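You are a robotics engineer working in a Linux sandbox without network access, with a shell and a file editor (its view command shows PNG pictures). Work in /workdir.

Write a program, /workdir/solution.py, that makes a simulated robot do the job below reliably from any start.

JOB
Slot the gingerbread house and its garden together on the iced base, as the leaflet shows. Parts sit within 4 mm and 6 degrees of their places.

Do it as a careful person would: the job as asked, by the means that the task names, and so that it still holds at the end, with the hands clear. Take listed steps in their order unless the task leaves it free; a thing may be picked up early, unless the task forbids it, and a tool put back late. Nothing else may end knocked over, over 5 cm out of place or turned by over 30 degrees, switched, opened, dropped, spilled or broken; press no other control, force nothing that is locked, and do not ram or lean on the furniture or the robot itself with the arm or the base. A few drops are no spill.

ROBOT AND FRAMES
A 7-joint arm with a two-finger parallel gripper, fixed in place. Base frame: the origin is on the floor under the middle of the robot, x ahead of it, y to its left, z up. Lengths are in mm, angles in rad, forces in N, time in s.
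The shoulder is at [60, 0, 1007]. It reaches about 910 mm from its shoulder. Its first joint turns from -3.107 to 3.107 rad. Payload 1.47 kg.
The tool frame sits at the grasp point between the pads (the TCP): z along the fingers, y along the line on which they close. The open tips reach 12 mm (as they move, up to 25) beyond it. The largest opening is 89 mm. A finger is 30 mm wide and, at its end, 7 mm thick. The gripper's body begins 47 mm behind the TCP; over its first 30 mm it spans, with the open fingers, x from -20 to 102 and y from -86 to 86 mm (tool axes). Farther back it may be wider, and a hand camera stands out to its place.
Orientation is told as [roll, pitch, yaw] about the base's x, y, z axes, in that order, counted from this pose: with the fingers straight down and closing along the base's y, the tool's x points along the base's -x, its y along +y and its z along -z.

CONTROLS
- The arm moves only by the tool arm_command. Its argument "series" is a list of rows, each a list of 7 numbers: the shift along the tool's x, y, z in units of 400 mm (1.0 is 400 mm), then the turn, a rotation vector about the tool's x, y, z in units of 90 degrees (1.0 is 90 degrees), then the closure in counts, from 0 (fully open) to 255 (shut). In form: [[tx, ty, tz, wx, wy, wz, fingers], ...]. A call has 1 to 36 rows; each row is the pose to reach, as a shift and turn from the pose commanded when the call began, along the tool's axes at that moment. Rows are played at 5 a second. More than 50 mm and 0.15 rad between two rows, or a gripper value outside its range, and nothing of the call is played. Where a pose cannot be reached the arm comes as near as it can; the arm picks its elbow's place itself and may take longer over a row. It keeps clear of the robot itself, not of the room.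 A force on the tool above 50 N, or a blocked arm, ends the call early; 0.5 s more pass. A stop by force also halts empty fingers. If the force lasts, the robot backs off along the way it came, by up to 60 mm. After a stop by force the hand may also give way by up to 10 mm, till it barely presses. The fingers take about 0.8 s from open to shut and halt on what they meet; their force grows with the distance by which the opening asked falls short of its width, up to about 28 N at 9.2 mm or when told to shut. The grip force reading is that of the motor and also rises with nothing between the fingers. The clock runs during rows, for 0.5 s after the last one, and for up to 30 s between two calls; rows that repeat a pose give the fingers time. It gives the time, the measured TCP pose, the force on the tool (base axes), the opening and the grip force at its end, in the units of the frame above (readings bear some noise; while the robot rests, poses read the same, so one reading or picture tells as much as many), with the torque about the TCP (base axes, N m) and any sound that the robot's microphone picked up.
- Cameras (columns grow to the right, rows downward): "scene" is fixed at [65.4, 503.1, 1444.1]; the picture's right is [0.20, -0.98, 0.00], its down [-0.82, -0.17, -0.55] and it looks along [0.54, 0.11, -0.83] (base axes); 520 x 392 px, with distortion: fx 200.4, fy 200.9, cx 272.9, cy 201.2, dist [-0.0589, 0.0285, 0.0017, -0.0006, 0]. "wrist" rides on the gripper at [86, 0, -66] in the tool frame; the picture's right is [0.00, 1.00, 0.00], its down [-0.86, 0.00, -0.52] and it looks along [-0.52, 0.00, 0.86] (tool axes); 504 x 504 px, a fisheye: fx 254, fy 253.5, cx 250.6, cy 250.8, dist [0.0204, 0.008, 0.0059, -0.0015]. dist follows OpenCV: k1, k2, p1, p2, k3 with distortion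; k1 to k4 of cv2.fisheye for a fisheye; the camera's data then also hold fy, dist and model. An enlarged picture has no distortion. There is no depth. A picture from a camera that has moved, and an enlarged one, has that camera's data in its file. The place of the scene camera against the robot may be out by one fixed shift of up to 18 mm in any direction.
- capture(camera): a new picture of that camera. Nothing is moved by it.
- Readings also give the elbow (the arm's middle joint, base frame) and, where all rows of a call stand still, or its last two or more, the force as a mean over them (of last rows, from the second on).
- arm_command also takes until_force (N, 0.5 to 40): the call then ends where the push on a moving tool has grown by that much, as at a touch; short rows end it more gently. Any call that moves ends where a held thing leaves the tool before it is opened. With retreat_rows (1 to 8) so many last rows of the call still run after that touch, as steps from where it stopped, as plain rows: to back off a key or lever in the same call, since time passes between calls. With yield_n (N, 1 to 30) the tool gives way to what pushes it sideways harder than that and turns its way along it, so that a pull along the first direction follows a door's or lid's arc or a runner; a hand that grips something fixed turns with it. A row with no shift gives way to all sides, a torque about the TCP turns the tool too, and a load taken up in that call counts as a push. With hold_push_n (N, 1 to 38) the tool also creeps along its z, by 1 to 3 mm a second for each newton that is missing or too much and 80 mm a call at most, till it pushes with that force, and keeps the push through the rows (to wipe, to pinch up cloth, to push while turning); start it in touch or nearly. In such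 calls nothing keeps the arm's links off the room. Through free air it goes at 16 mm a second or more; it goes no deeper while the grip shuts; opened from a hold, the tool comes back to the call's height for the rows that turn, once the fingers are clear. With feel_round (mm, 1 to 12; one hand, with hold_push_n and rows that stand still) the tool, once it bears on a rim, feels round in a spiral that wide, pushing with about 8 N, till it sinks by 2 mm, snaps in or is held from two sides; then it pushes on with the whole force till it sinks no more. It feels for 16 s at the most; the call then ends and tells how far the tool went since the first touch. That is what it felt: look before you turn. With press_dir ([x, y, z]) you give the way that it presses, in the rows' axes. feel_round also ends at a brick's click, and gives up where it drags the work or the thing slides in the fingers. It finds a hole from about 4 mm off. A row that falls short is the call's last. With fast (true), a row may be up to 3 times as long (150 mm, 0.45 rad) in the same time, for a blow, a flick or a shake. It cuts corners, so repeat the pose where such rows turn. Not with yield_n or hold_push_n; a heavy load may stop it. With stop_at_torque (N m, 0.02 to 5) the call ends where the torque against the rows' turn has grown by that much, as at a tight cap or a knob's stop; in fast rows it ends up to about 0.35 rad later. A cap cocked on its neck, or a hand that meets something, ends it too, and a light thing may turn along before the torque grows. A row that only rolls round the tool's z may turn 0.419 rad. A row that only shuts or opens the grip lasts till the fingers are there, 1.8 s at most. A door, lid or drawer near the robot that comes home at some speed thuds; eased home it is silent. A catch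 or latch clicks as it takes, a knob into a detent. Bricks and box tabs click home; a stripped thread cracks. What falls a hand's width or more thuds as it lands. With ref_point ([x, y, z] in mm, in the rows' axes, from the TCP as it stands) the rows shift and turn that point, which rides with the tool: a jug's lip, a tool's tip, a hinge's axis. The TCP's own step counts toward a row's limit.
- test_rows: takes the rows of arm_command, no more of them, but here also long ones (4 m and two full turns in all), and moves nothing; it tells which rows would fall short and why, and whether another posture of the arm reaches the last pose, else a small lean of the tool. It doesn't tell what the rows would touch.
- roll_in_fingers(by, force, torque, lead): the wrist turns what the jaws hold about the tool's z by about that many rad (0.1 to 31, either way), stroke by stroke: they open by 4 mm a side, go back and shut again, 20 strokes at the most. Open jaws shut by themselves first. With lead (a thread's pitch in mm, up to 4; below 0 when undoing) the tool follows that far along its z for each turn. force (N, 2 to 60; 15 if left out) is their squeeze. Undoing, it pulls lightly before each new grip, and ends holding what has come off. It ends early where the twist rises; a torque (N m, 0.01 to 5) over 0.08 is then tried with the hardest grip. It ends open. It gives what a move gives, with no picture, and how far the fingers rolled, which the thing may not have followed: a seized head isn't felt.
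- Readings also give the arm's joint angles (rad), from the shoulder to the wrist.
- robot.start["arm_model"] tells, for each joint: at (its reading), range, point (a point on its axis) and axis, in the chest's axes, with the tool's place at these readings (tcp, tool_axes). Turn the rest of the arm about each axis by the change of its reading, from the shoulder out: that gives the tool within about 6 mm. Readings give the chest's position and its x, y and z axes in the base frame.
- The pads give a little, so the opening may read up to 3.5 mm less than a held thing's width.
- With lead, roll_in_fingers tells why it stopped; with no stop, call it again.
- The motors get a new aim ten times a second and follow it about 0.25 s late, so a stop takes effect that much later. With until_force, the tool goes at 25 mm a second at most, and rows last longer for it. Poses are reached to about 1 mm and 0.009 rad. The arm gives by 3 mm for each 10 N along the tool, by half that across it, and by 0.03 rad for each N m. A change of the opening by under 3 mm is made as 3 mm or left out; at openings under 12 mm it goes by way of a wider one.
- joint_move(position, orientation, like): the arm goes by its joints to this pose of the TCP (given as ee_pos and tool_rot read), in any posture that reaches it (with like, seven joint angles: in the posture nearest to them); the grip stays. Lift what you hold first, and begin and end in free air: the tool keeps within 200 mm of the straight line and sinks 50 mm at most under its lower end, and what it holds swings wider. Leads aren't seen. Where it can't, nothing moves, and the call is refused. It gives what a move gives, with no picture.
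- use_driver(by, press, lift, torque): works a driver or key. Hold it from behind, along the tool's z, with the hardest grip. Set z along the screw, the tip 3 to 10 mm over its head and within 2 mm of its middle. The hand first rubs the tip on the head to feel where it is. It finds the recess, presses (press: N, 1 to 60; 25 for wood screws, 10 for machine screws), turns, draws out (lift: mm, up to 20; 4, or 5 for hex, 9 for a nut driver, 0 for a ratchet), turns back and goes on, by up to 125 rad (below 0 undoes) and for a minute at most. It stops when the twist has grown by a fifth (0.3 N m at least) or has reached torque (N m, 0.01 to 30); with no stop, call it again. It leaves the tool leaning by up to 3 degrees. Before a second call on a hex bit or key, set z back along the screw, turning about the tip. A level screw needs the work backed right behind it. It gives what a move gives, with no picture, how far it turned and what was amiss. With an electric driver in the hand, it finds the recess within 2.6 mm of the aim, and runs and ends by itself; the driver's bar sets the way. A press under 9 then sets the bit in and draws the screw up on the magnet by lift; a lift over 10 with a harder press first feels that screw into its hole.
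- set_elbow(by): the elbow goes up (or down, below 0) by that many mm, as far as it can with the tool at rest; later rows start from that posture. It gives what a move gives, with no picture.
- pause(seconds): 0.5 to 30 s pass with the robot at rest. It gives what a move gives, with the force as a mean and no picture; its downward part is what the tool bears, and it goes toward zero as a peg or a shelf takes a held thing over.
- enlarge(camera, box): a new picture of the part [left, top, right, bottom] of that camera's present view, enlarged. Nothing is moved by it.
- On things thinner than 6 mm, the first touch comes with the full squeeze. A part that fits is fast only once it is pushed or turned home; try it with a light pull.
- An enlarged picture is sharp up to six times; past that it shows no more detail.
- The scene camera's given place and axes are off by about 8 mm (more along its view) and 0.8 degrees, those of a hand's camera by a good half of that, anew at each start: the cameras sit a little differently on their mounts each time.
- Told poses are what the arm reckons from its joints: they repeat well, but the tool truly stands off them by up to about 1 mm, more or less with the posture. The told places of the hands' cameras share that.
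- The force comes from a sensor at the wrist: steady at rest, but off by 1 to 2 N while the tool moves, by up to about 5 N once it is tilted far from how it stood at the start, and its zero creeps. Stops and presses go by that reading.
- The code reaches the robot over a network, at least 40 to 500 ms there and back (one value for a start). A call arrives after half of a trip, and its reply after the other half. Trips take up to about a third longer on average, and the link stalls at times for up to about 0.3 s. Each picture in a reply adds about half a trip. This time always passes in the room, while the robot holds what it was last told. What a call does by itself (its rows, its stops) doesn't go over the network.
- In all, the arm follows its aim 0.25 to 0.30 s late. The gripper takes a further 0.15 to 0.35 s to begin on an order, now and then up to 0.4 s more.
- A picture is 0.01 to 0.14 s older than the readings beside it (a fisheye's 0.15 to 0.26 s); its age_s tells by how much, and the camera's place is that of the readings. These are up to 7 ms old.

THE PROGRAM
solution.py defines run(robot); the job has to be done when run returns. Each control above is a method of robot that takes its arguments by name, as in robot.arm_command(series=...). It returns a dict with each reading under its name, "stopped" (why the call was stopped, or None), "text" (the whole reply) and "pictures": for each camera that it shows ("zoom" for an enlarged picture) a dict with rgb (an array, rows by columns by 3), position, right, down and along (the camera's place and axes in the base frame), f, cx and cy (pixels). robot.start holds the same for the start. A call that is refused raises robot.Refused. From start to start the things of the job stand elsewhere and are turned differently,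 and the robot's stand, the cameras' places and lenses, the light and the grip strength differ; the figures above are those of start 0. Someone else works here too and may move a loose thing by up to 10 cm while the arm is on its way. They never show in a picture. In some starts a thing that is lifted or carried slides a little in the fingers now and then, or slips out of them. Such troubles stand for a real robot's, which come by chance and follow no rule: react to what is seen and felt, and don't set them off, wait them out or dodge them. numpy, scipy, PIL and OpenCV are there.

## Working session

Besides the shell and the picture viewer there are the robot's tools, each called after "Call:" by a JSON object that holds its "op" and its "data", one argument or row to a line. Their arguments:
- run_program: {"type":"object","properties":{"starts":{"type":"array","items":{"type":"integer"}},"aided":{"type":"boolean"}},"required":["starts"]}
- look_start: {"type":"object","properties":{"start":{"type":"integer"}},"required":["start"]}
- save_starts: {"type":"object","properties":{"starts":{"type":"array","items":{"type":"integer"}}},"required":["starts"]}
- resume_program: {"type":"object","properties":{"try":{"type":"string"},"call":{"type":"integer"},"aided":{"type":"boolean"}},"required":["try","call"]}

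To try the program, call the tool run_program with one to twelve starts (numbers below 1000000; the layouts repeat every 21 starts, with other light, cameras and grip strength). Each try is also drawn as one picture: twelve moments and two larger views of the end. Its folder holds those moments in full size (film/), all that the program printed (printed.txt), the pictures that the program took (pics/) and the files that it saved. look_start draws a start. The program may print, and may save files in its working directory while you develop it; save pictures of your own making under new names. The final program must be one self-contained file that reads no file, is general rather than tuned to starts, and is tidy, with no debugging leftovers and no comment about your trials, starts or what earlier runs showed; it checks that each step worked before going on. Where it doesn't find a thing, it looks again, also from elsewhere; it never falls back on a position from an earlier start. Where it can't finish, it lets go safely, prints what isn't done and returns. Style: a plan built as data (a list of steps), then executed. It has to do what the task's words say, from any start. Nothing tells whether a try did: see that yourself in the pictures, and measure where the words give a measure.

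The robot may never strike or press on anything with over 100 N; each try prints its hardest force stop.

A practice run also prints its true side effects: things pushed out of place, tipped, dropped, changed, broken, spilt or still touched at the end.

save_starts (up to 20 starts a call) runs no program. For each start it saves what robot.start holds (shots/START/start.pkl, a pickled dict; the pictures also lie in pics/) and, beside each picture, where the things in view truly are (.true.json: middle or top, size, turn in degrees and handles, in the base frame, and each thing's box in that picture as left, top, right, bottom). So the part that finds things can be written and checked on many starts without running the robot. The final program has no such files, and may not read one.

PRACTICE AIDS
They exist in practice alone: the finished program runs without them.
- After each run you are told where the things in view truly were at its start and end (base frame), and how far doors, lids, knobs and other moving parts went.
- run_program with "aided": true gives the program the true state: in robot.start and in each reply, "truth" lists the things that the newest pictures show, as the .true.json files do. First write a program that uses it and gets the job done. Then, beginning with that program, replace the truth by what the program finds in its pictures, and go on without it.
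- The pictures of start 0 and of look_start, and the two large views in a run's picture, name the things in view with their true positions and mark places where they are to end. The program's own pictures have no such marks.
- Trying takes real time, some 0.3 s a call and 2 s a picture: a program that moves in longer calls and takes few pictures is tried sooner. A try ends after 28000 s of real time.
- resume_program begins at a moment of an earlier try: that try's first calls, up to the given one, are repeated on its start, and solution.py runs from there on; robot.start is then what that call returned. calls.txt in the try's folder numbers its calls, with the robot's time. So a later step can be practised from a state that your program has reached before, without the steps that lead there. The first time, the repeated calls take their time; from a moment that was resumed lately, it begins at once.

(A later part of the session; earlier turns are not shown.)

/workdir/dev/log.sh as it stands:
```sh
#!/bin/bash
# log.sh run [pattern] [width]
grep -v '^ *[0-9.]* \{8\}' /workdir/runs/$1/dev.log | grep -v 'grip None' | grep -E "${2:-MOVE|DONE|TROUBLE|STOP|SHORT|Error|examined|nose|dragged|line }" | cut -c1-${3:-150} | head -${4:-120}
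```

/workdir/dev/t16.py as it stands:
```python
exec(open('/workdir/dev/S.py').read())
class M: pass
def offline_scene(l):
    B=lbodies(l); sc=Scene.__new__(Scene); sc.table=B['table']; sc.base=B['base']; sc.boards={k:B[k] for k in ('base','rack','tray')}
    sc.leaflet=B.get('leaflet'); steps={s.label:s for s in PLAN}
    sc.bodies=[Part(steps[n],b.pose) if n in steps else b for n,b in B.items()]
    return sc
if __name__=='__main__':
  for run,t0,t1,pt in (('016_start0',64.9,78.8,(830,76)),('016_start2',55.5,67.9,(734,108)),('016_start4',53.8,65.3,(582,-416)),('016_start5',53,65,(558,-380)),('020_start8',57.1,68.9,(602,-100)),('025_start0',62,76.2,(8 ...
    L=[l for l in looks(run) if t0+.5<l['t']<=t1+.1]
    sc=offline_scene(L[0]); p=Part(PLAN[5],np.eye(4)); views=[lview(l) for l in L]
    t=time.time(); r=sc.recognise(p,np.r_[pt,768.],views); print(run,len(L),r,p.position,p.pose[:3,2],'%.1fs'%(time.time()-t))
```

Call:
{"op": "resume_program", "data": {
  "try": "030_start8",
  "call": 161
}}

```text
start 8: the program ran to its end; ended at 311 s after 13 calls; force stops 0; side effects: none; picture: runs/031_start8/film.png
truly, at the start (base frame, mm): iced house base middle [530.0, 199.0, 750.0], turned -53.0 degrees; gingerbread side wall middle [385.0, 606.0, 780.0], turned -57.0 degrees; gingerbread gable middle [435.0, 639.0, 803.0], turned -57.0 degrees; dark tree half middle [316.0, 602.0, 782.0], turned -57.0 degrees; light tree half middle [389.0, 489.0, 787.0], turned -57.0 degrees; gingerbread fence middle [284.0, 540.0, 767.0], turned -57.0 degrees; gingerbread roof panel middle [752.0, 79.0, 772.0], turned -45.0 degrees; candy cane middle [657.0, 15.0, 782.0], turned -45.0 degrees; gingerbread side wall middle [457.0, 495.0, 780.0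], turned -57.0 degrees; gingerbread gable middle [507.0, 528.0, 803.0], turned -57.0 degrees; dark tree half middle [352.0, 546.0, 782.0], turned -57.0 degrees; light tree half middle [425.0, 434.0, 787.0], turned -57.0 degrees; gingerbread fence middle [356.0, 430.0, 767.0], turned -57.0 degrees; gingerbread roof panel middle [843.0, -11.0, 772.0], turned -45.0 degrees; candy cane middle [699.0, -28.0, 782.0], turned -45.0 degrees; chocolate door middle [274.0, 455.0, 773.0], turned -57.0 degrees
truly, at the end (base frame, mm): iced house base middle [530.0, 199.0, 750.0], turned -53.0 degrees; gingerbread side wall middle [385.0, 606.0, 780.0], turned -57.0 degrees; gingerbread gable middle [435.0, 639.0, 803.0], turned -57.0 degrees; dark tree half middle [316.0, 602.0, 782.0], turned -57.0 degrees; light tree half middle [389.0, 489.0, 787.0], turned -57.0 degrees; gingerbread fence middle [284.0, 540.0, 767.0], turned -57.0 degrees; gingerbread roof panel middle [752.0, 79.0, 772.0], turned -45.0 degrees; candy cane middle [458.0, 198.0, 785.0], turned 128.0 degrees; gingerbread side wall middle [457.0, 495.0, 780.0], turned -57.0 degrees; gingerbread gable middle [507.0, 528.0, 803.0], turned -57.0 degrees; dark tree half middle [352.0, 546.0, 782.0], turned -57.0 degrees; light tree half middle [425.0, 434.0, 787.0], turned -57.0 degrees; gingerbread fence middle [356.0, 430.0, 767.0], turned -57.0 degrees; gingerbread roof panel middle [842.0, -12.0, 772.0], turned -45.0 degrees; candy cane middle [524.0, 112.0, 767.0], turned -56.0 degrees; chocolate door middle [274.0, 455.0, 773.0], turned -57.0 degrees
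170 29.6 0.1 [-1.0, 3.2, 3.7] None
178 26.7 0.0 [-0.3, 2.7, 3.3] None
182 26.7 0.0 [-0.2, 2.7, 3.3] None
186 23.5 0.0 [-1.0, 2.0, 2.2] None
190 23.5 0.0 [-1.2, 2.1, 1.9] None
196 20.3 0.0 [0.3, 1.6, 0.5] None
```

View /workdir/runs/031_start8/strip.png

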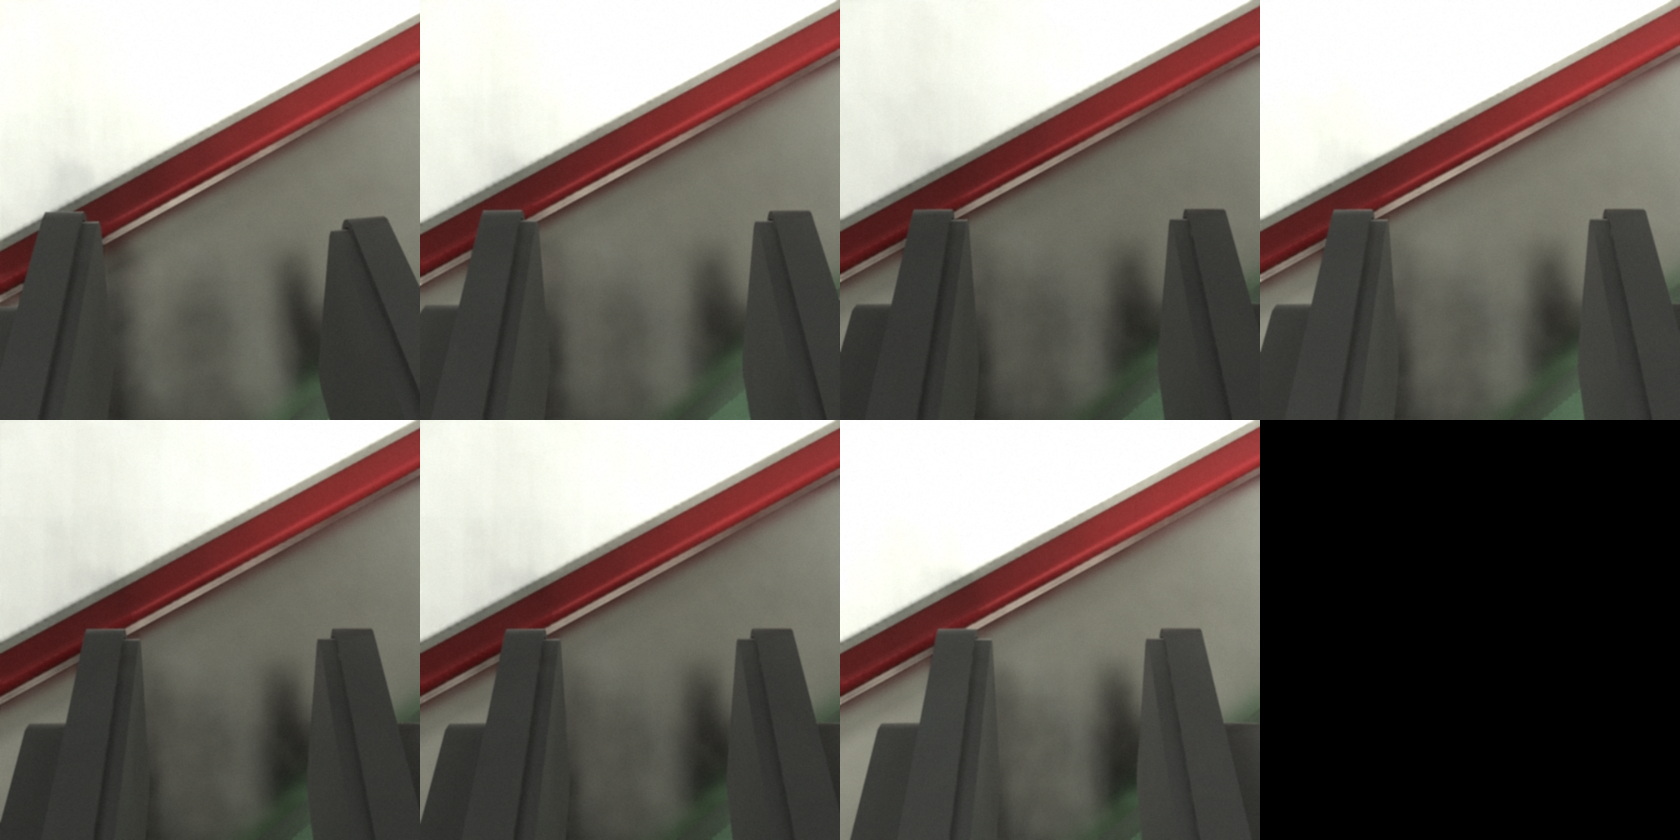

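```bash
cd /workdir; cat src/45_search.py | sed -n '95,214p'; cat src/40_fit.py; dev/log.sh 030_start8 "fit" 200 1000| awk '$1>380 && $1<410'
```

```text
                     ((along * along).sum(2), (along * across).sum(2), (across * across).sum(2), seen))
    return np.array([np.sqrt(np.maximum((a + c) / 2 - np.hypot((a - c) / 2, b), 0)), seen])


@lru_cache(maxsize=None)
def skin_of(shape):
    """Points spread over the skin of a shape, with their normals and colours."""
    points = np.random.default_rng(0).uniform(shape.low - 1, shape.high + 1, (60000, 3))
    points = points[np.abs(shape.distance(points)) < 0.4][:160]
    nearest = np.argmin([solid.distance(points, 3) + 0.3 * (solid.colour == PLAIN) for solid in shape.solids], 0)
    colours = np.array([solid.colour for solid in shape.solids])[nearest]
    slopes = [shape.distance(points + step) - shape.distance(points - step) for step in 0.6 * np.eye(3)]
    return np.float32(points), np.float32(unit(np.stack(slopes, -1))), np.minimum(colours, WHITE)


class Sheet:
    """What a view shows round a point: a lost part's colours, where nothing known explains them, and borders."""

    CELL, HALF = 1.5, 110

    def __init__(self, view, shape, near, known):
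        eye = view.pose[:3, 3]
        sight, self.distance = unit(near - eye), np.linalg.norm(near - eye)
        right = unit(np.cross(sight, view.pose[:3, 1]))
        self.frame, self.shape = pose(np.c_[right, np.cross(sight, right), sight], eye), shape
        steps = np.arange(-self.HALF, self.HALF + 1) * self.CELL
        points = carry(self.frame, np.stack(np.meshgrid(steps, steps, self.distance, indexing="ij"), -1)[:, :, 0])
        places = view.project(points)
        depth, expected = (column.reshape(len(steps), -1) for column in view.trace(points.reshape(-1, 3), known))
        seen = view.shows(places, 6) & (view.sample(places, view.cover([view.hand], 2)) == 0)
        seen[[0, -1]] = seen[:, [0, -1]] = False
        self.depth = np.float32(minimum_filter(depth * (unit(points - eye) @ sight), 3) + 3)
        pixels = view.sample(places, cv2.GaussianBlur(view.pixels, None, 1))
        self.evidence = np.zeros((WHITE + 1,) + seen.shape, np.float32)
        for colour in set(skin_of(shape)[2]) - {WHITE}:
            like = grey_closing(likeness(colour, pixels), 4)
            like -= grey_opening(np.maximum(like, ~seen), int(2 * shape.radius / self.CELL))
            explained = maximum_filter(np.isin(expected, (colour, PLAIN)), 3)
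            self.evidence[colour] = np.clip(2 * like - 1, shape.gloss - 1, np.where(explained, 0.15, 1)) * seen
        slopes = np.array(np.gradient(np.log(pixels + 0.1), axis=(0, 1)))
        strength = np.sqrt((slopes ** 2).sum((0, 3))) + 1e-6
        square = np.linalg.norm(np.tensordot(circle(1, count=16)[:8], slopes, 1), axis=3) / strength
        borders = np.float32(ramp(strength, 0.03, 0.3) * square ** 6 * seen)
        self.borders = borders - uniform_filter(borders, (1, 9, 9))

    def cells(self, points):
        """Where points in the sheet's frame are seen, and whether they are in the open."""
        cells = points[..., :2] * (self.distance / self.CELL / np.maximum(points[..., 2:], 1)) + (self.HALF + 0.5)
        i, j = np.moveaxis(cells.astype(int).clip(0, 2 * self.HALF), -1, 0)
        return i, j, points[..., 2] < self.depth[i, j]

    def speaks_for(self, points):
        i, j, clear = self.cells(carry(inverse(self.frame), points))
        return self.evidence[list(set(skin_of(self.shape)[2]) - {WHITE})].max(0)[i, j] * clear

    def agreement(self, poses):
        """How well the part, at each of the poses, shows its colours and has borders along its outline."""
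        points, normals, colours = skin_of(self.shape)
        poses = np.float32(inverse(self.frame) @ poses)
        points, normals = carry_many(poses, points), normals @ poses[:, :3, :3].transpose(0, 2, 1)
        facing = -(normals @ np.float32(unit(points[:, 0]))[..., None])[..., 0]
        sectors = np.round(np.arctan2(normals[..., 1], normals[..., 0]) * (8 / np.pi)).astype(int) % 8
        i, j, clear = self.cells(points)
        return (clear * (self.evidence[colours, i, j] * np.maximum(facing, 0)
                         + 2 * self.borders[sectors, i, j] * np.maximum(1 - 3 * np.abs(facing), 0))).mean(1)


def likely_poses(sheets, kind, near, floors):
    """The poses of a part that best explain the sheets: some at rest on one of the floors, and some turned any way."""
    rng, shape, count = np.random.default_rng(0), kind.shape, 20000
    middle = shift(*shape.centre)
    cloud = rng.uniform((*near[:2] - 150, floors[0]), (*near[:2] + 150, floors[0] + 150), (10 * count, 3))
    says = np.array([sheet.speaks_for(cloud) for sheet in sheets], float)
    coloured = np.exp(2.5 * says.sum(0)) * (says.max(0) > 0) + 1e-9
    close = np.exp(-np.sum((cloud - near) ** 2, 1) / 25 ** 2)
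    seeds = rng.choice(cloud, count, p=0.75 * coloured / coloured.sum() + 0.25 * close / close.sum())
    level = rng.choice([spot(0, 0, floor, yaw * DEG) @ stood(shape, rest)
                        for floor, yaw, rest in product(floors, range(0, 360, 5), kind.rests)], count)
    askew = np.tile(np.eye(4), (count, 1, 1))
    askew[:, :3, :3] = Rotation.from_quat(rng.normal(size=(count, 4))).as_matrix()

    def scores(poses):
        return sum(sheet.agreement(poses @ inverse(middle)) for sheet in sheets)

    found = []
    for poses, free, wanted in ((level, np.array([1, 1, 0, 0, 0, 1]), 4), (askew, np.ones(6), 5)):
        touching = carry_many(poses, rng.choice(skin_of(shape)[0], (count, 1)))[:, 0]
        poses[:, :3, 3] += (seeds - touching) * free[:3]
        poses = poses @ middle
        poses = poses[np.argsort(-scores(poses))[:200]]
        for size in np.geomspace(1, 0.1, 14):
            steps = rng.normal(size=(len(poses), 24, 6)) * free * size * freedom(0.15 * shape.radius, 14)
            steps[:, 0] = 0
            tries = poses[:, None].repeat(24, 1)
            tries[..., :3, :3] = (Rotation.from_rotvec(steps[..., 3:].reshape(-1, 3)).as_matrix().reshape(-1, 24, 3, 3)
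                                  @ tries[..., :3, :3])
            tries[..., :3, 3] += steps[..., :3]
            poses = tries[np.arange(len(poses)), scores(tries.reshape(-1, 4, 4)).reshape(-1, 24).argmax(1)]
        best = []
        for T in poses[np.argsort(-scores(poses))] @ inverse(middle):
            outline = carry(T, shape.points[::10])
            if all(shape.distance(carry(inverse(other), outline), 20).max() > 0.15 * shape.radius for other in best):
                best.append(T)
            if len(best) == wanted:
                break
        found += best
    return found


def grey_gains(pixels):
    """The gains that make the bright, pale ones among these pixels grey."""
    pixels = pixels.reshape(-1, 3).astype(float)
    pale = pixels[(pixels.max(1) < 250) & (np.ptp(pixels, axis=1) < 0.3 * pixels.max(1))]
    if len(pale) < 20:
        return np.ones(3)
    bright = pale[pale.sum(1) >= np.percentile(pale.sum(1), 70)]
    colour = np.median(bright / bright.mean(1, keepdims=True), axis=0)
    return colour.mean() / colour


# ---------------------------------------------------------------------------------------------
# Measuring poses by fitting outlines to pictures
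# ---------------------------------------------------------------------------------------------

def freedom(shifts, degrees):
    """How far a frame may be off, along and about its own axes."""
    return np.r_[np.broadcast_to(shifts, 3), np.broadcast_to(degrees, 3) * DEG] + 1e-6


class Outline:
    """The part of a body's outline that a view should show, and where the picture has it.

    A bright ground eats into an outline and a dark one adds to it: it has grown by that many mm.
    """

    def __init__(self, view, body, scenery, growth):
        self.view, self.body, self.growth = view, body, growth
        T, edges, eye = body.pose, body.shape.edges, view.pose[:3, 3]
        rays = unit(edges.points - carry(inverse(T), eye))
        left, right = (edges.left * rays).sum(1), (edges.right * rays).sum(1)
        across = np.cross(edges.tangents, rays)
        keep = (left * right < 0) & (np.linalg.norm(across, axis=1) > 0.25) & (edges.colours != PLAIN)
        keep &= view.shows(view.project(carry(T, edges.points)), 6)
        outward = unit(across * np.sign((across * (edges.left + edges.right)).sum(1))[:, None])[keep]
        points, colours = edges.points[keep], edges.colours[keep]
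        distance = np.linalg.norm(carry(T, points) - eye, axis=1)
        depth, behind = view.trace(carry(T, points + 0.8 * outward), scenery)
        clear = (depth > distance - 1) & ((behind != colours) | (colours == WHITE))
        depth, _ = view.trace(carry(T, points - 0.8 * outward), [b for b in scenery if b is not body])
        clear &= depth > distance - 1
        self.points, self.outward, self.colours = points[clear], outward[clear], colours[clear]
        self.tangents = edges.tangents[keep][clear]
        self.places = self.normals = self.scales = self.weights = None

    def search(self, reach):
        """Looks for each edge point in the picture, up to reach mm to either side."""
        view, T, points = self.view, self.body.pose, self.points + self.growth * self.outward
        places = view.project(carry(T, points))
        along = unit(view.project(carry(T, points + 0.1 * self.tangents)) - places)
        normals = along[:, ::-1] * (1, -1)
        scales = ((view.project(carry(T, points + 0.1 * self.outward)) - places) * normals).sum(1) / 0.1
        normals, scales = normals * np.sign(scales)[:, None], np.abs(scales)
        span = np.clip(reach * scales, 1.5, 70)
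        offsets = np.arange(-np.ceil(span.max()) - 6, np.ceil(span.max()) + 6.1, 0.5)
        line = places[:, None] + offsets[:, None] * normals[:, None]
        profile = sum(view.sample(line + k * along[:, None]) for k in (-1, 0, 1)) / 3
        slope = np.linalg.norm(gaussian_filter1d(profile, 1.6, axis=1, order=1), axis=2)
        like = np.zeros(slope.shape)
        for colour in np.unique(self.colours):
            like[self.colours == colour] = likeness(colour, profile[self.colours == colour])
        brightness = profile.min(2)
        inner = np.where((offsets < 0) & (offsets > -span[:, None] - 6), brightness, 0).max(1, keepdims=True)
        like *= np.where(self.colours[:, None] == WHITE, ramp(brightness / (inner + 0.01), 0.65, 0.85), 1)
        like = uniform_filter1d(like, 4, axis=1)
        peak = (slope >= np.roll(slope, 1, 1)) & (slope > np.roll(slope, -1, 1))
        border = np.maximum(np.roll(like, 5, 1) * (1 - np.roll(like, -6, 1)), self.body.shape.gloss)
        score = peak * ramp(slope, 0.008, 0.05) * border
        score *= (np.abs(offsets) <= span[:, None]) * view.shows(line, 3)
        best = np.argmax(score * (1 - 0.6 * (offsets / span[:, None]) ** 2), 1).clip(1, len(offsets) - 2)
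        rows = np.arange(len(best))
        before, at, after = (slope[rows, best + k] for k in (-1, 0, 1))
        found = offsets[best] + 0.25 * np.clip((before - after) / (before - 2 * at + after - 1e-9), -1, 1)
        self.places, self.normals, self.scales = places + found[:, None] * normals, normals, scales + 1e-6
        self.weights = ramp(score[rows, best], 0.08, 0.5)

    def misses(self):
        """By how many pixels each edge point misses, and how that changes as the point shifts."""
        points = carry(self.body.pose, self.points + self.growth * self.outward)
        places = self.view.project(points + np.r_[np.zeros((1, 3)), 0.01 * np.eye(3)][:, None])
        offsets = ((places - self.places) * self.normals).sum(2)
        return points, offsets[0], (offsets[1:] - offsets[0]).T / 0.01

    def matched(self):
        return self.weights * (np.abs(self.misses()[1]) < 0.6 + 0.45 * self.scales)


class Fit:
    """Moves the free frames till the bodies' outlines lie on the edges in the views.

    An edge has no say in a shift that hardly moves it, such as a shift along a plate seen edge on.
    """

    FAINT, GROWTH = 0.12, 0.15

    def __init__(self, views, bodies, free, scenery, reach, priors=None):
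        self.free, self.before = free, {frame: frame.local for frame in free}
        self.priors = self.before | (priors or {})
        self.outlines, self.information = [], None
        reaches = [reach * 0.55 ** k for k in range(8) if reach * 0.55 ** k > 0.8] + [0.7, 0.7]
        for k, reach in enumerate(reaches):
            if k % 2 == 0:
                growths = {(outline.view, outline.body): outline.growth for outline in self.outlines}
                outlines = [Outline(*pair, scenery, growths.get(pair, 0)) for pair in product(views, bodies)]
                self.outlines = [outline for outline in outlines if len(outline.points) > 3]
            for outline in self.outlines:
                outline.search(reach)
            for tolerance in (0.6, 0.3, 0.2, 0.15):
                self.improve(reach * tolerance)

    def improve(self, tolerance):
        frames, growths = list(self.free), [outline.growth for outline in self.outlines]
        stiffness = np.concatenate([self.free[frame] for frame in frames] + [[self.GROWTH] * len(growths)]) ** -2
        information = np.diag(stiffness)
        pull = stiffness * np.concatenate([between(self.priors[frame], frame.local) for frame in frames] + [growths])
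        for outline, which in zip(self.outlines, np.eye(len(growths))):
            points, misses, slopes = outline.misses()
            rates = np.zeros((len(points), len(frames), 6))
            for k, frame in enumerate(frames):
                view = outline.view
                sign = outline.body.rides_on(frame) - (view.carrier.rides_on(frame) or frame is view.camera)
                if sign:
                    T = view.pose if frame is view.camera else frame.pose
                    own = slopes @ T[:3, :3]
                    own *= np.abs(unit(own)) > self.FAINT
                    rates[:, k] = sign * np.c_[own, np.cross(carry(inverse(T), points), own)]
            rates = np.c_[rates.reshape(len(points), -1), np.outer(outline.scales, which)]
            weights = outline.weights / (1 + (misses / (0.3 + tolerance * outline.scales)) ** 2) ** 2
            weights = weights / (0.7 + 0.2 * outline.scales) ** 2
            information += rates.T @ (weights[:, None] * rates)
            pull += rates.T @ (weights * misses)
        steps, grown = np.split(np.linalg.solve(information, -pull), [6 * len(frames)])
        for frame, step in zip(frames, steps.reshape(-1, 6)):
            frame.local = frame.local @ twist(step)
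        for outline, step in zip(self.outlines, grown):
            outline.growth = np.clip(outline.growth + step, -0.7, 0.4)
        self.information = information

    def undo(self, frames=None):
        for frame in self.free if frames is None else frames:
            frame.local = self.before[frame]

    def support(self, body, view=None):
        """How many of the body's edge points were found in their place, and what share that is."""
        matches = [outline.matched() for outline in self.outlines
                   if outline.body is body and view in (None, outline.view)]
        matches = np.concatenate(matches + [[0]])
        return matches.sum(), matches.mean() / body.shape.clarity

    def finds(self, body):
        found, share = self.support(body)
        return found >= 15 and share >= 0.4

    def spread(self, frame):
        """How far off the frame may still be."""
        k = 6 * list(self.free).index(frame)
        return np.sqrt(np.diag(np.linalg.inv(self.information))[k:k + 6])


 385.5   fit096 0.3s right_candy_cane 295/0.74
 385.5   fit097 0.2s right_candy_cane 324/0.91
 385.5   fit098 0.2s right_candy_cane 281/0.90
 385.5   fit099 0.3s right_candy_cane 165/0.56
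 385.5   fit100 0.3s right_candy_cane 179/0.46
 385.5   fit101 0.2s right_candy_cane 208/0.71
 385.5   fit102 0.2s right_candy_cane 37/0.43
 385.5   fit103 0.2s right_candy_cane 177/0.71
 385.5   fit104 0.2s right_candy_cane 212/0.56
 385.5   fit105 0.2s right_candy_cane 327/0.92
 385.5   fit106 0.2s right_candy_cane 138/0.75
 385.5   fit107 0.2s right_candy_cane 314/0.56
 385.5   fit108 0.2s right_candy_cane 55/0.27
 405.9   fit109 0.2s right_candy_cane 185/0.84
```

```bash
cd /workdir; cat src/30_views.py; sed -n '1,95p' src/45_search.py
```

```text
# ---------------------------------------------------------------------------------------------
# Pictures
# ---------------------------------------------------------------------------------------------

def likeness(colour, pixels):
    """How much white-balanced pixels, with white near 1, look like one of the kit's colours."""
    top, bottom = pixels.max(-1), pixels.min(-1)
    red, green, blue = np.moveaxis(pixels, -1, 0)
    hue = np.arctan2(np.sqrt(3) * (green - blue), 2 * red - green - blue) / DEG
    strength = (top - bottom) / (top + 0.05)

    def tinted(low, high, least, soft=5):
        return ramp(hue, low - soft, low) * ramp(-hue, -high - soft, -high) * ramp(strength, 0.6 * least, least)

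    if colour == BROWN:
        return tinted(13, 36, 0.33)
    if colour == ORANGE:
        return tinted(20, 45, 0.5)
    if colour == RED:
        return tinted(-14, 6, 0.4)
    if colour == LIGHT_GREEN:
        return tinted(72, 108, 0.35, 8)
    if colour == DARK_GREEN:
        return tinted(120, 160, 0.45, 8)
    if colour == MINT:
        return tinted(115, 165, 0.13, 12) * ramp(-strength, -0.55, -0.42) * ramp(top, 0.2, 0.35)
    if colour == CHOCOLATE:
        return ramp(-top, -0.5, -0.35)
    return ramp(-strength, -0.2, -0.1) * ramp(top, 0.35, 0.55)


class Camera(Frame):
    """Where a camera sits, and the gains that take out its colour cast."""

    def __init__(self, local):
        super().__init__(local)
        self.gains = np.ones(3)


def told_pose(picture):
    axes = np.c_[picture["right"], picture["down"], picture["along"]]
    return pose(Rotation.from_matrix(axes).as_matrix(), picture["position"])


class View:
    """A picture, with the camera that took it, what carried that camera, and the hand as it was."""

    def __init__(self, picture, camera, carrier, hand_body):
        self.picture, self.camera, self.carrier, self.hand = picture, camera, carrier, hand_body
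        self.height, self.width = picture["rgb"].shape[:2]
        self.focus = np.array([picture["f"], picture.get("fy", picture["f"])])
        self.middle = np.array([picture["cx"], picture["cy"]])
        self.balance()

    def balance(self):
        pixels = self.picture["rgb"] * self.camera.gains
        self.pixels = (pixels / max(np.percentile(pixels.min(-1), 85), 110)).astype(np.float32)

    @property
    def pose(self):
        return self.carrier.pose @ self.camera.local

    def project(self, points):
        x, y, z = np.moveaxis(carry(inverse(self.pose), points), -1, 0)
        model, k = self.picture.get("model"), self.picture.get("dist")
        if model == "fisheye":
            radius = np.hypot(x, y) + 1e-9
            angle = np.arctan2(radius, z)
            bent = angle * np.polyval([k[3], k[2], k[1], k[0], 1], np.minimum(angle, 1.5) ** 2) / radius
            a, b = x * bent, y * bent
        else:
            a, b = x / np.maximum(z, 1e-3), y / np.maximum(z, 1e-3)
        if model == "radial":
            square = np.minimum(a * a + b * b, 9)
            bent = np.maximum(np.polyval([k[4], k[1], k[0], 1], square), 0.8)
            a, b = (a * bent + 2 * k[2] * a * b + k[3] * (square + 2 * a * a),
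                    b * bent + 2 * k[3] * a * b + k[2] * (square + 2 * b * b))
        return np.stack([a, b], -1) * self.focus + self.middle

    def shows(self, places, border=2.0):
        inside = ((places > border) & (places < np.array([self.width, self.height]) - 1 - border)).all(-1)
        if self.picture.get("model") == "fisheye":
            inside &= np.linalg.norm(places - self.middle, axis=-1) < 275
        return inside

    def sample(self, places, image=None):
        places = np.clip(places, -10, 1000).astype(np.float32)
        return cv2.remap(self.pixels if image is None else image, places[..., 0], places[..., 1],
                         cv2.INTER_LINEAR, borderMode=cv2.BORDER_REPLICATE)

    def cover(self, bodies, margin=0.0):
        """The pixels that the bodies may cover."""
        mask = np.zeros((self.height, self.width), np.uint8)
        eye = inverse(self.pose)
        for body in bodies:
            for solid in body.shape.solids:
                points = carry(body.pose, solid.edges.points)
                seen = carry(eye, points)
                points = points[unit(seen)[:, 2] > 0.15]
                if len(points) > 2:
                    hull = cv2.convexHull(np.clip(self.project(points), -5000, 5000).astype(np.int32))
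                    width = np.clip(2 * margin * self.focus[0] / np.linalg.norm(seen, axis=1).mean(), 1, 80)
                    cv2.fillConvexPoly(mask, hull, 1)
                    cv2.polylines(mask, [hull], True, 1, int(width))
        return mask

    def trace(self, points, bodies):
        """How far the rays to the points go, and the colour of what they meet."""
        origin = self.pose[:3, 3]
        rays = unit(points - origin)
        depth, colour = np.full(len(rays), np.inf), np.full(len(rays), -1)
        for body in list(bodies) + [self.hand]:
            T = body.pose
            for solid in body.shape.solids:
                hit = solid.hit(carry(inverse(T), origin), rays @ T[:3, :3], 1.5 if body is self.hand else 0)
                colour[hit < depth] = solid.colour
                depth = np.minimum(depth, hit)
        return depth, colour


# ---------------------------------------------------------------------------------------------
# Finding things from afar by their colours
# ---------------------------------------------------------------------------------------------

TABLE_HEIGHT = 740.0
CELL = 4.0
MAP = np.stack(np.meshgrid(np.arange(-350, 1150, CELL), np.arange(-900, 1100, CELL), indexing="ij"), -1)


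def plane(height):
    return np.concatenate([MAP, np.full(MAP.shape[:2] + (1,), height)], -1)


def marks(colour, weight, points, height=0.0, frame=np.eye(4)):
    """Points of a thing, counted from the table, that should show a colour (or not, by the weight)."""
    points = np.array(points, float)
    if points.shape[1] == 2:
        points = np.c_[points, np.zeros(len(points))]
    return [(colour, weight / len(points), point) for point in carry(shift(z=height) @ frame, points)]


def both_sides(points):
    return list(points) + [(-point[0], *point[1:]) for point in points if point[0]]


BASE_BLANKS = both_sides([(0, 40), (20, 25), (20, 55), (80, 20), (80, 70), (115, 15), (65, -30), (65, -60),
                          (20, -80), (0, 97), (120, -68)]) + [(112, 70)]
BASE_MARKS = (marks(INK, 1.6, both_sides([(45, y) for y in (-8, 20, 40, 60, 88)] + [(0, 0), (25, 0), (0, 80), (25, 80)]
                                         + [(x, -94) for x in (52, 78, 104)] + [(102, -35), (92, -35), (102, -45)]
                                         + [(0, -32 - 21 * k) for k in range(4)]) + [(-112, 70)], BOARD)
              + marks(INK, -1.6, BASE_BLANKS, BOARD) + marks(WHITE, 0.3, BASE_BLANKS, BOARD))
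RACK_BLANKS = both_sides(list(product((20, 66, 110), (-30, -90, -150, -210))) + [(60, -240), (115, -240)])
RACK_MARKS = (marks(INK, 1.6, both_sides(list(product((20, 66, 112), (0, -60)))
                                         + [(34, -120), (100, -120), (45, -180), (87, -180), (0, -235)]), BOARD)
              + marks(INK, -1.6, RACK_BLANKS, BOARD) + marks(WHITE, 0.3, RACK_BLANKS, BOARD))
FULL_RACK_MARKS = (marks(BROWN, 0.3, both_sides([(x, y, 60) for x in (40, 66, 92) for y in (0, -60)]), 0)
                   + marks(BROWN, 0.15, both_sides([(x, -180, 35) for x in (45, 66, 87)]))
                   + marks(DARK_GREEN, 0.3, [(x + dx, -120, 35) for x in (-100, -34) for dx in (-10, 10)])
                   + marks(LIGHT_GREEN, 0.3, [(x + dx, -120, 35) for x in (100, 34) for dx in (-10, 10)])
                   + marks(WHITE, 0.1, both_sides([(0, -180), (60, -240), (115, -240), (120, -200)]), BOARD))
TRAY_MARKS = (marks(MINT, 0.6, both_sides([(125, y) for y in (70, 0, -80, -150, -205)] + [(0, 70), (0, 0), (60, -205)]),
                    BOARD)
              + marks(MINT, -0.6, both_sides([(150, y) for y in (60, -70, -200)] + [(90, 98), (90, -234)]), BOARD))
FULL_TRAY_MARKS = (TRAY_MARKS + marks(MINT, -0.4, both_sides(list(product((30, 98), (-48, 0, 48)))), BOARD)
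                   + marks(BROWN, 0.4, both_sides(list(product((64,), (-54, -24, 24, 54)))), BOARD + THICK))
LEAFLET_BLANKS = [(-100, 65), (-95, 35), (25, 65), (55, 45), (185, 50), (185, 20), (175, 285), (-165, 248), (190, 240),
                  (125, 235), (-105, 145), (-50, 145), (30, 20)]
LEAFLET_MARKS = (marks(INK, 1.6, [(x, 287) for x in range(-185, 100, 40)]
                       + [(-78, 232), (0, 228), (83, 232), (181, 205), (-152, 145), (-78, 112), (7, 145), (88, 145),
                          (173, 150), (-155, 55), (-30, 68), (-35, 55), (108, 62), (132, 62)], frame=LEANING)
                 + marks(INK, -1.6, LEAFLET_BLANKS, frame=LEANING) + marks(WHITE, 0.3, LEAFLET_BLANKS, frame=LEANING))


def colour_map(view, colour, height, ink_width):
    """How much each cell of a level plane shows a colour, and whether it is in view."""
    places = view.project(plane(height))
    pixels = view.sample(places)
    if colour == INK:
        brightness = pixels.min(-1)
        paper = cv2.morphologyEx(brightness, cv2.MORPH_CLOSE, np.ones((int(ink_width / CELL),) * 2))
        like = (1 - brightness / (paper + 0.02)) * ramp(paper, 0.35, 0.55)
    else:
        like = likeness(colour, pixels)
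    seen = view.shows(places) & (view.sample(places, view.cover([view.hand], 2)) == 0)
    return np.float32([like * seen, seen])


def vote(views, pattern, table, ink_width=24.0, blur=3.0, near=None):
    """The spot on the table, anywhere or near a pose, where a pattern of marks fits the views best, and how well."""
    maps, rim, best = {}, 85, (-np.inf, None)
    for colour, z in {(colour, round(point[2] / 10) * 10) for colour, _, point in pattern}:
        like, seen = sum(colour_map(view, colour, table + z, ink_width) for view in views)
        maps[colour, z] = np.pad(cv2.GaussianBlur(like / np.maximum(seen, 1), None, blur / CELL), rim)
    rows, columns = MAP.shape[:2]
    yaws, beyond = np.arange(0, 360, 3) * DEG, np.zeros((rows, columns), bool)
    if near is not None:
        yaws, beyond = bearing(near[:, 0]) + np.arange(-30, 31, 2) * DEG, np.linalg.norm(MAP - near[:2, 3], axis=2) > 160
    for yaw in yaws:
        score = -np.float32(beyond)
        cells = np.round(carry(turn(Z, yaw), [point for _, _, point in pattern])[:, :2] / CELL).astype(int) + rim
        for (colour, weight, point), (i, j) in zip(pattern, cells):
            score += np.float32(weight) * maps[colour, round(point[2] / 10) * 10][i:i + rows, j:j + columns]
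        if score.max() > best[0]:
            best = score.max(), spot(*MAP[np.unravel_index(score.argmax(), score.shape)], table, yaw)
    return best


def corners_and_curves(view, hidden, height):
    """How much each cell of a level plane shows edges that run in several directions, and whether it is in view."""
    places = view.project(plane(height))
    seen = cv2.erode(np.uint8(view.shows(places, 8) & (view.sample(places, hidden) == 0)), np.ones((3, 3)))
    slopes = np.array(np.gradient(np.log(view.sample(places) + 0.15), axis=(0, 1)))
    along, across = slopes * (seen / np.maximum(np.sqrt((slopes ** 2).sum((0, 3))) / 0.35, 1))[..., None]
    a, b, c, seen = (cv2.GaussianBlur(np.float32(image), None, 14 / CELL) for image in
                     ((along * along).sum(2), (along * across).sum(2), (across * across).sum(2), seen))
```

```bash
cd /workdir; python3 - <<'E'
import cv2,numpy as np
a=cv2.imread('runs/030_start8/fit105.jpg'); b=cv2.imread('runs/030_start8/fit109.jpg')
b=np.pad(b,((0,0),(0,a.shape[1]-b.shape[1]),(0,0)))
cv2.imwrite('v/a.png',np.vstack([a,b]))
E
```

```text
(no output)
```

View /workdir/v/a.png

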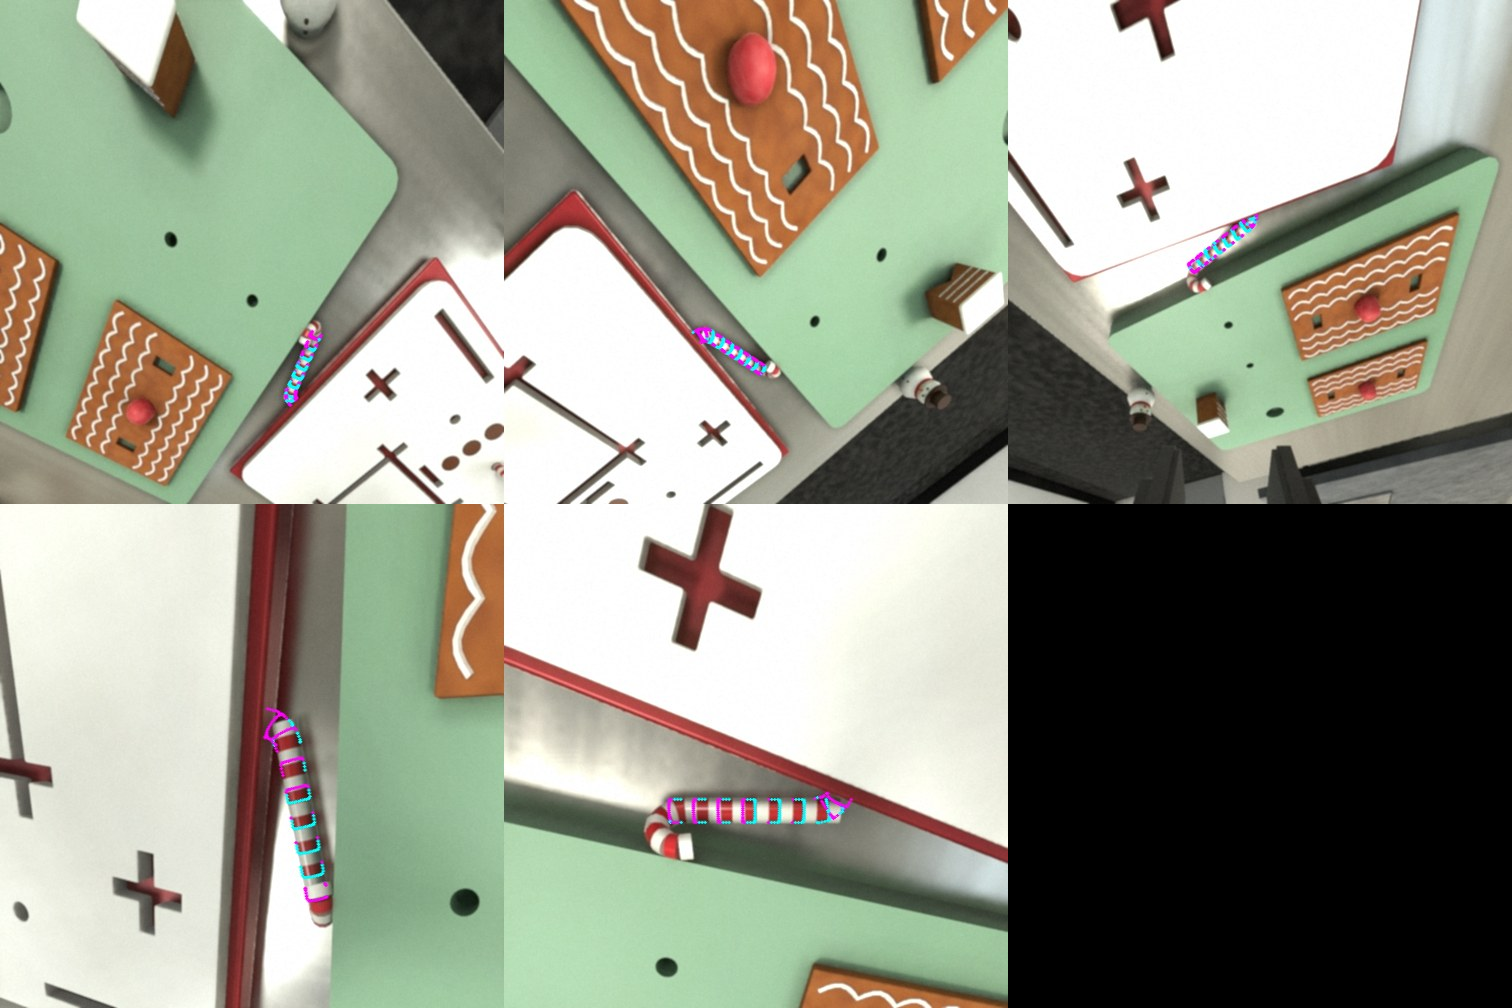

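```bash
cd /workdir; for r in runs/*; do if [ -f $r/dev.log ]; then echo "$r lifts $(grep -c 'closed' $r/dev.log) done $(grep -c DONE $r/dev.log) drops: $(grep -B200 'left the tool' $r/dev.log | grep -E 'MOVE|left the tool' | grep -B1 'left the tool' | grep MOVE | awk '{$1="";$2="";printf "%s;", $0}') n=$(grep -c 'left the tool' $r/dev.log)"; fi; done
```

```text
runs/012_start0 lifts 0 done 0 drops:  n=0
runs/012_start7 lifts 0 done 0 drops:  n=0
runs/013_start1 lifts 0 done 0 drops:  n=0
runs/013_start10 lifts 0 done 0 drops:  n=0
runs/013_start2 lifts 0 done 0 drops:  n=0
runs/013_start3 lifts 0 done 0 drops:  n=0
runs/013_start4 lifts 0 done 0 drops:  n=0
runs/013_start5 lifts 0 done 0 drops:  n=0
runs/013_start6 lifts 0 done 0 drops:  n=0
runs/013_start8 lifts 0 done 0 drops:  n=0
runs/014_start0 lifts 0 done 0 drops:  n=0
runs/014_start2 lifts 0 done 0 drops:  n=0
runs/014_start3 lifts 0 done 0 drops:  n=0
runs/014_start4 lifts 0 done 0 drops:  n=0
runs/014_start5 lifts 1 done 0 drops:  n=0
runs/014_start8 lifts 0 done 0 drops:  n=0
runs/015_start2 lifts 6 done 4 drops:  n=0
runs/015_start4 lifts 0 done 0 drops:  n=0
runs/015_start5 lifts 11 done 5 drops:  n=0
runs/015_start8 lifts 0 done 0 drops:  n=0
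runs/016_start0 lifts 12 done 5 drops:   snowman; n=4
runs/016_start2 lifts 5 done 3 drops:  n=0
runs/016_start4 lifts 11 done 6 drops:  n=0
runs/016_start5 lifts 11 done 6 drops:  n=0
runs/017_start2 lifts 0 done 0 drops:  n=0
runs/018_start2 lifts 1 done 0 drops:  n=0
runs/019_start2 lifts 22 done 0 drops:  n=0
runs/020_start0 lifts 20 done 13 drops:  n=0
runs/020_start4 lifts 14 done 13 drops:  n=0
runs/020_start5 lifts 6 done 4 drops:   front gable; n=1
runs/020_start8 lifts 14 done 8 drops:  n=0
runs/021_start0 lifts 1 done 0 drops:  n=0
runs/022_start4 lifts 0 done 0 drops:  n=0
runs/023_start4 lifts 1 done 13 drops:   left candy cane; n=1
runs/024_start0 lifts 1 done 13 drops:  n=0
runs/025_start0 lifts 13 done 11 drops:   left light tree half; n=1
runs/025_start8 lifts 14 done 13 drops:  n=0
runs/026_start4 lifts 16 done 13 drops:   left dark tree half; n=1
runs/026_start8 lifts 15 done 13 drops:   left roof panel;  right roof panel; n=2
runs/027_start8 lifts 0 done 0 drops:  n=1
runs/028_start8 lifts 0 done 0 drops:  n=1
runs/029_start8 lifts 10 done 0 drops:  n=0
runs/030_start8 lifts 3 done 1 drops:   right candy cane; n=3
```

```bash
cd /workdir; nproc; for r in 020_start0 020_start4 020_start5 020_start8 025_start0 025_start8 026_start4 026_start8 030_start8; do echo $r $(ls -l --time-style=+%H:%M:%S runs/$r/fit001.jpg | awk '{print $6}') $(ls -l --time-style=+%H:%M:%S runs/$r/dev.log | awk '{print $6}') $(tail -1 runs/$r/calls.txt) pics $(ls runs/$r/pics/*.png | wc -l); done; cat dev/t19.py; cat dev/lay.py | head -60
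```

```text
2
020_start0 15:56:50 16:38:45 1099 2616.0 s enlarge pics 362
020_start4 15:56:47 16:20:33 722 1393.9 s enlarge pics 254
020_start5 15:56:47 16:04:46 207 416.6 s enlarge pics 77
020_start8 15:56:45 16:14:06 486 848.0 s enlarge pics 176
025_start0 17:53:55 18:09:15 404 807.5 s enlarge pics 115
025_start8 17:53:50 18:27:11 932 1380.1 s enlarge pics 222
026_start4 20:04:00 20:44:22 1189 2437.5 s arm_command pics 405
026_start8 20:03:57 20:49:42 1374 2480.4 s arm_command pics 399
030_start8 21:38:57 21:45:20 232 481.7 s arm_command pics 64
__name__='x'; exec(open('/workdir/dev/t16.py').read())
L=looks('026_start4'); ims=[]
true=[b[1] for b in L[172]['bodies'] if b[0]=='left dark tree half'][0]
for ks,pt in (((101,102,103),(549,271)),((119,120,121),(579,350)),((144,145,146),(579,350)),((167,168,169),(549,271))):
    sc=offline_scene(L[ks[0]]); p=Part(PLAN[9],np.eye(4)); views=[lview(L[k]) for k in ks]; point=np.r_[pt,768.]
    known=[b for b in sc.bodies if b is not sc.table]
    sheets=[Sheet(v,p.shape,point,known) for v in views]
    print('true',np.array([s.agreement(true[None])[0] for s in sheets]), carry(true,p.shape.centre))
    g=Body('g',p.shape,true); g.put(true,Frame(true@shift(*p.shape.centre))); f=Fit(views,[g],{g.parent:freedom(4,6)},sc.bodies+[g],4); print('  true fit',f.support(g),clearance(p.shape,g.pose,sc.bodies,10))
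    t=time.time()
    for T in likely_poses(sheets,p.kind,point,sc.floors()[:2]): print('  ',carry(T,p.shape.centre).round(),T[2,:3],np.array([s.agreement(T[None])[0] for s in sheets]))
    print(sc.recognise(p,point,views),p.middle,time.time()-t)
    ims+=[cv2.resize(cv2.cvtColor(np.uint8(127+127*s.evidence[DARK_GREEN].T),cv2.COLOR_GRAY2BGR),(300,300)) for s in sheets]
cv2.imwrite('v/a.png',np.vstack([np.hstack(ims[k:k+3]) for k in range(0,len(ims),3)]))
exec(open('/workdir/dev/S.py').read())
def layout(i):
    st=pickle.load(open(f'/workdir/shots/{i}/start.pkl','rb'))
    t=json.load(open(f'/workdir/shots/{i}/pics/000_scene.true.json'))['things']
    g=lambda n:[x for x in t if x['name']==n]
    b=g('iced house base')[0]; base=Body('base',BASE,spot(*b['centre'][:2],761,b['yaw']*DEG))
    G=g('gingerbread gable'); rack=Body('rack',RACK,spot(*np.mean([x['centre'][:2] for x in G],0),760,G[0]['yaw']*DEG))
    G=g('gingerbread roof panel'); tray=Body('tray',TRAY,spot(*np.mean([x['centre'][:2] for x in G],0),760,G[0]['yaw']*DEG))
    return st,dict(base=base,rack=rack,tray=tray,table=Body('table',TABLE,shift(z=740)))

class FakeMover: pass
def fake_scene(i):
    st,B=layout(i); sc=Scene.__new__(Scene); sc.mover=FakeMover(); sc.mover.kinematics=Kinematics(st)
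    sc.table=B['table']; sc.base=B['base']; sc.boards={k:B[k] for k in ('base','rack','tray')}
    sc.parts=[Part(s,s.stock,B[s.board]) if s.board else Part(s,B['tray'].pose@spot(170,-100,-20,1)) for s in PLAN]
    sc.bodies=list(B.values())+sc.parts
    return sc
def show(sc,p,tr):
    if tr is None: return 'NONE r=%.0f'%np.hypot(*(p.middle[:2]-[60,0]))
    to=carry(inverse(sc.base.pose),tr.place.position).round()
    return '%s w%.0f x%s lean %.0f %.0f cost %.1f r=%.0f to %s %s'%(tr.grip[:3,3].round(),tr.width,tr.grip[:3,0].round(1),lean_of(p.pose@tr.grip)/DEG,lean_of(tr.place.goal()@tr.grip)/DEG,tr.cost,np.hypot(*(p.middle[:2]-[60,0])),to,'' if tr.place.parent else 'LAY')
```

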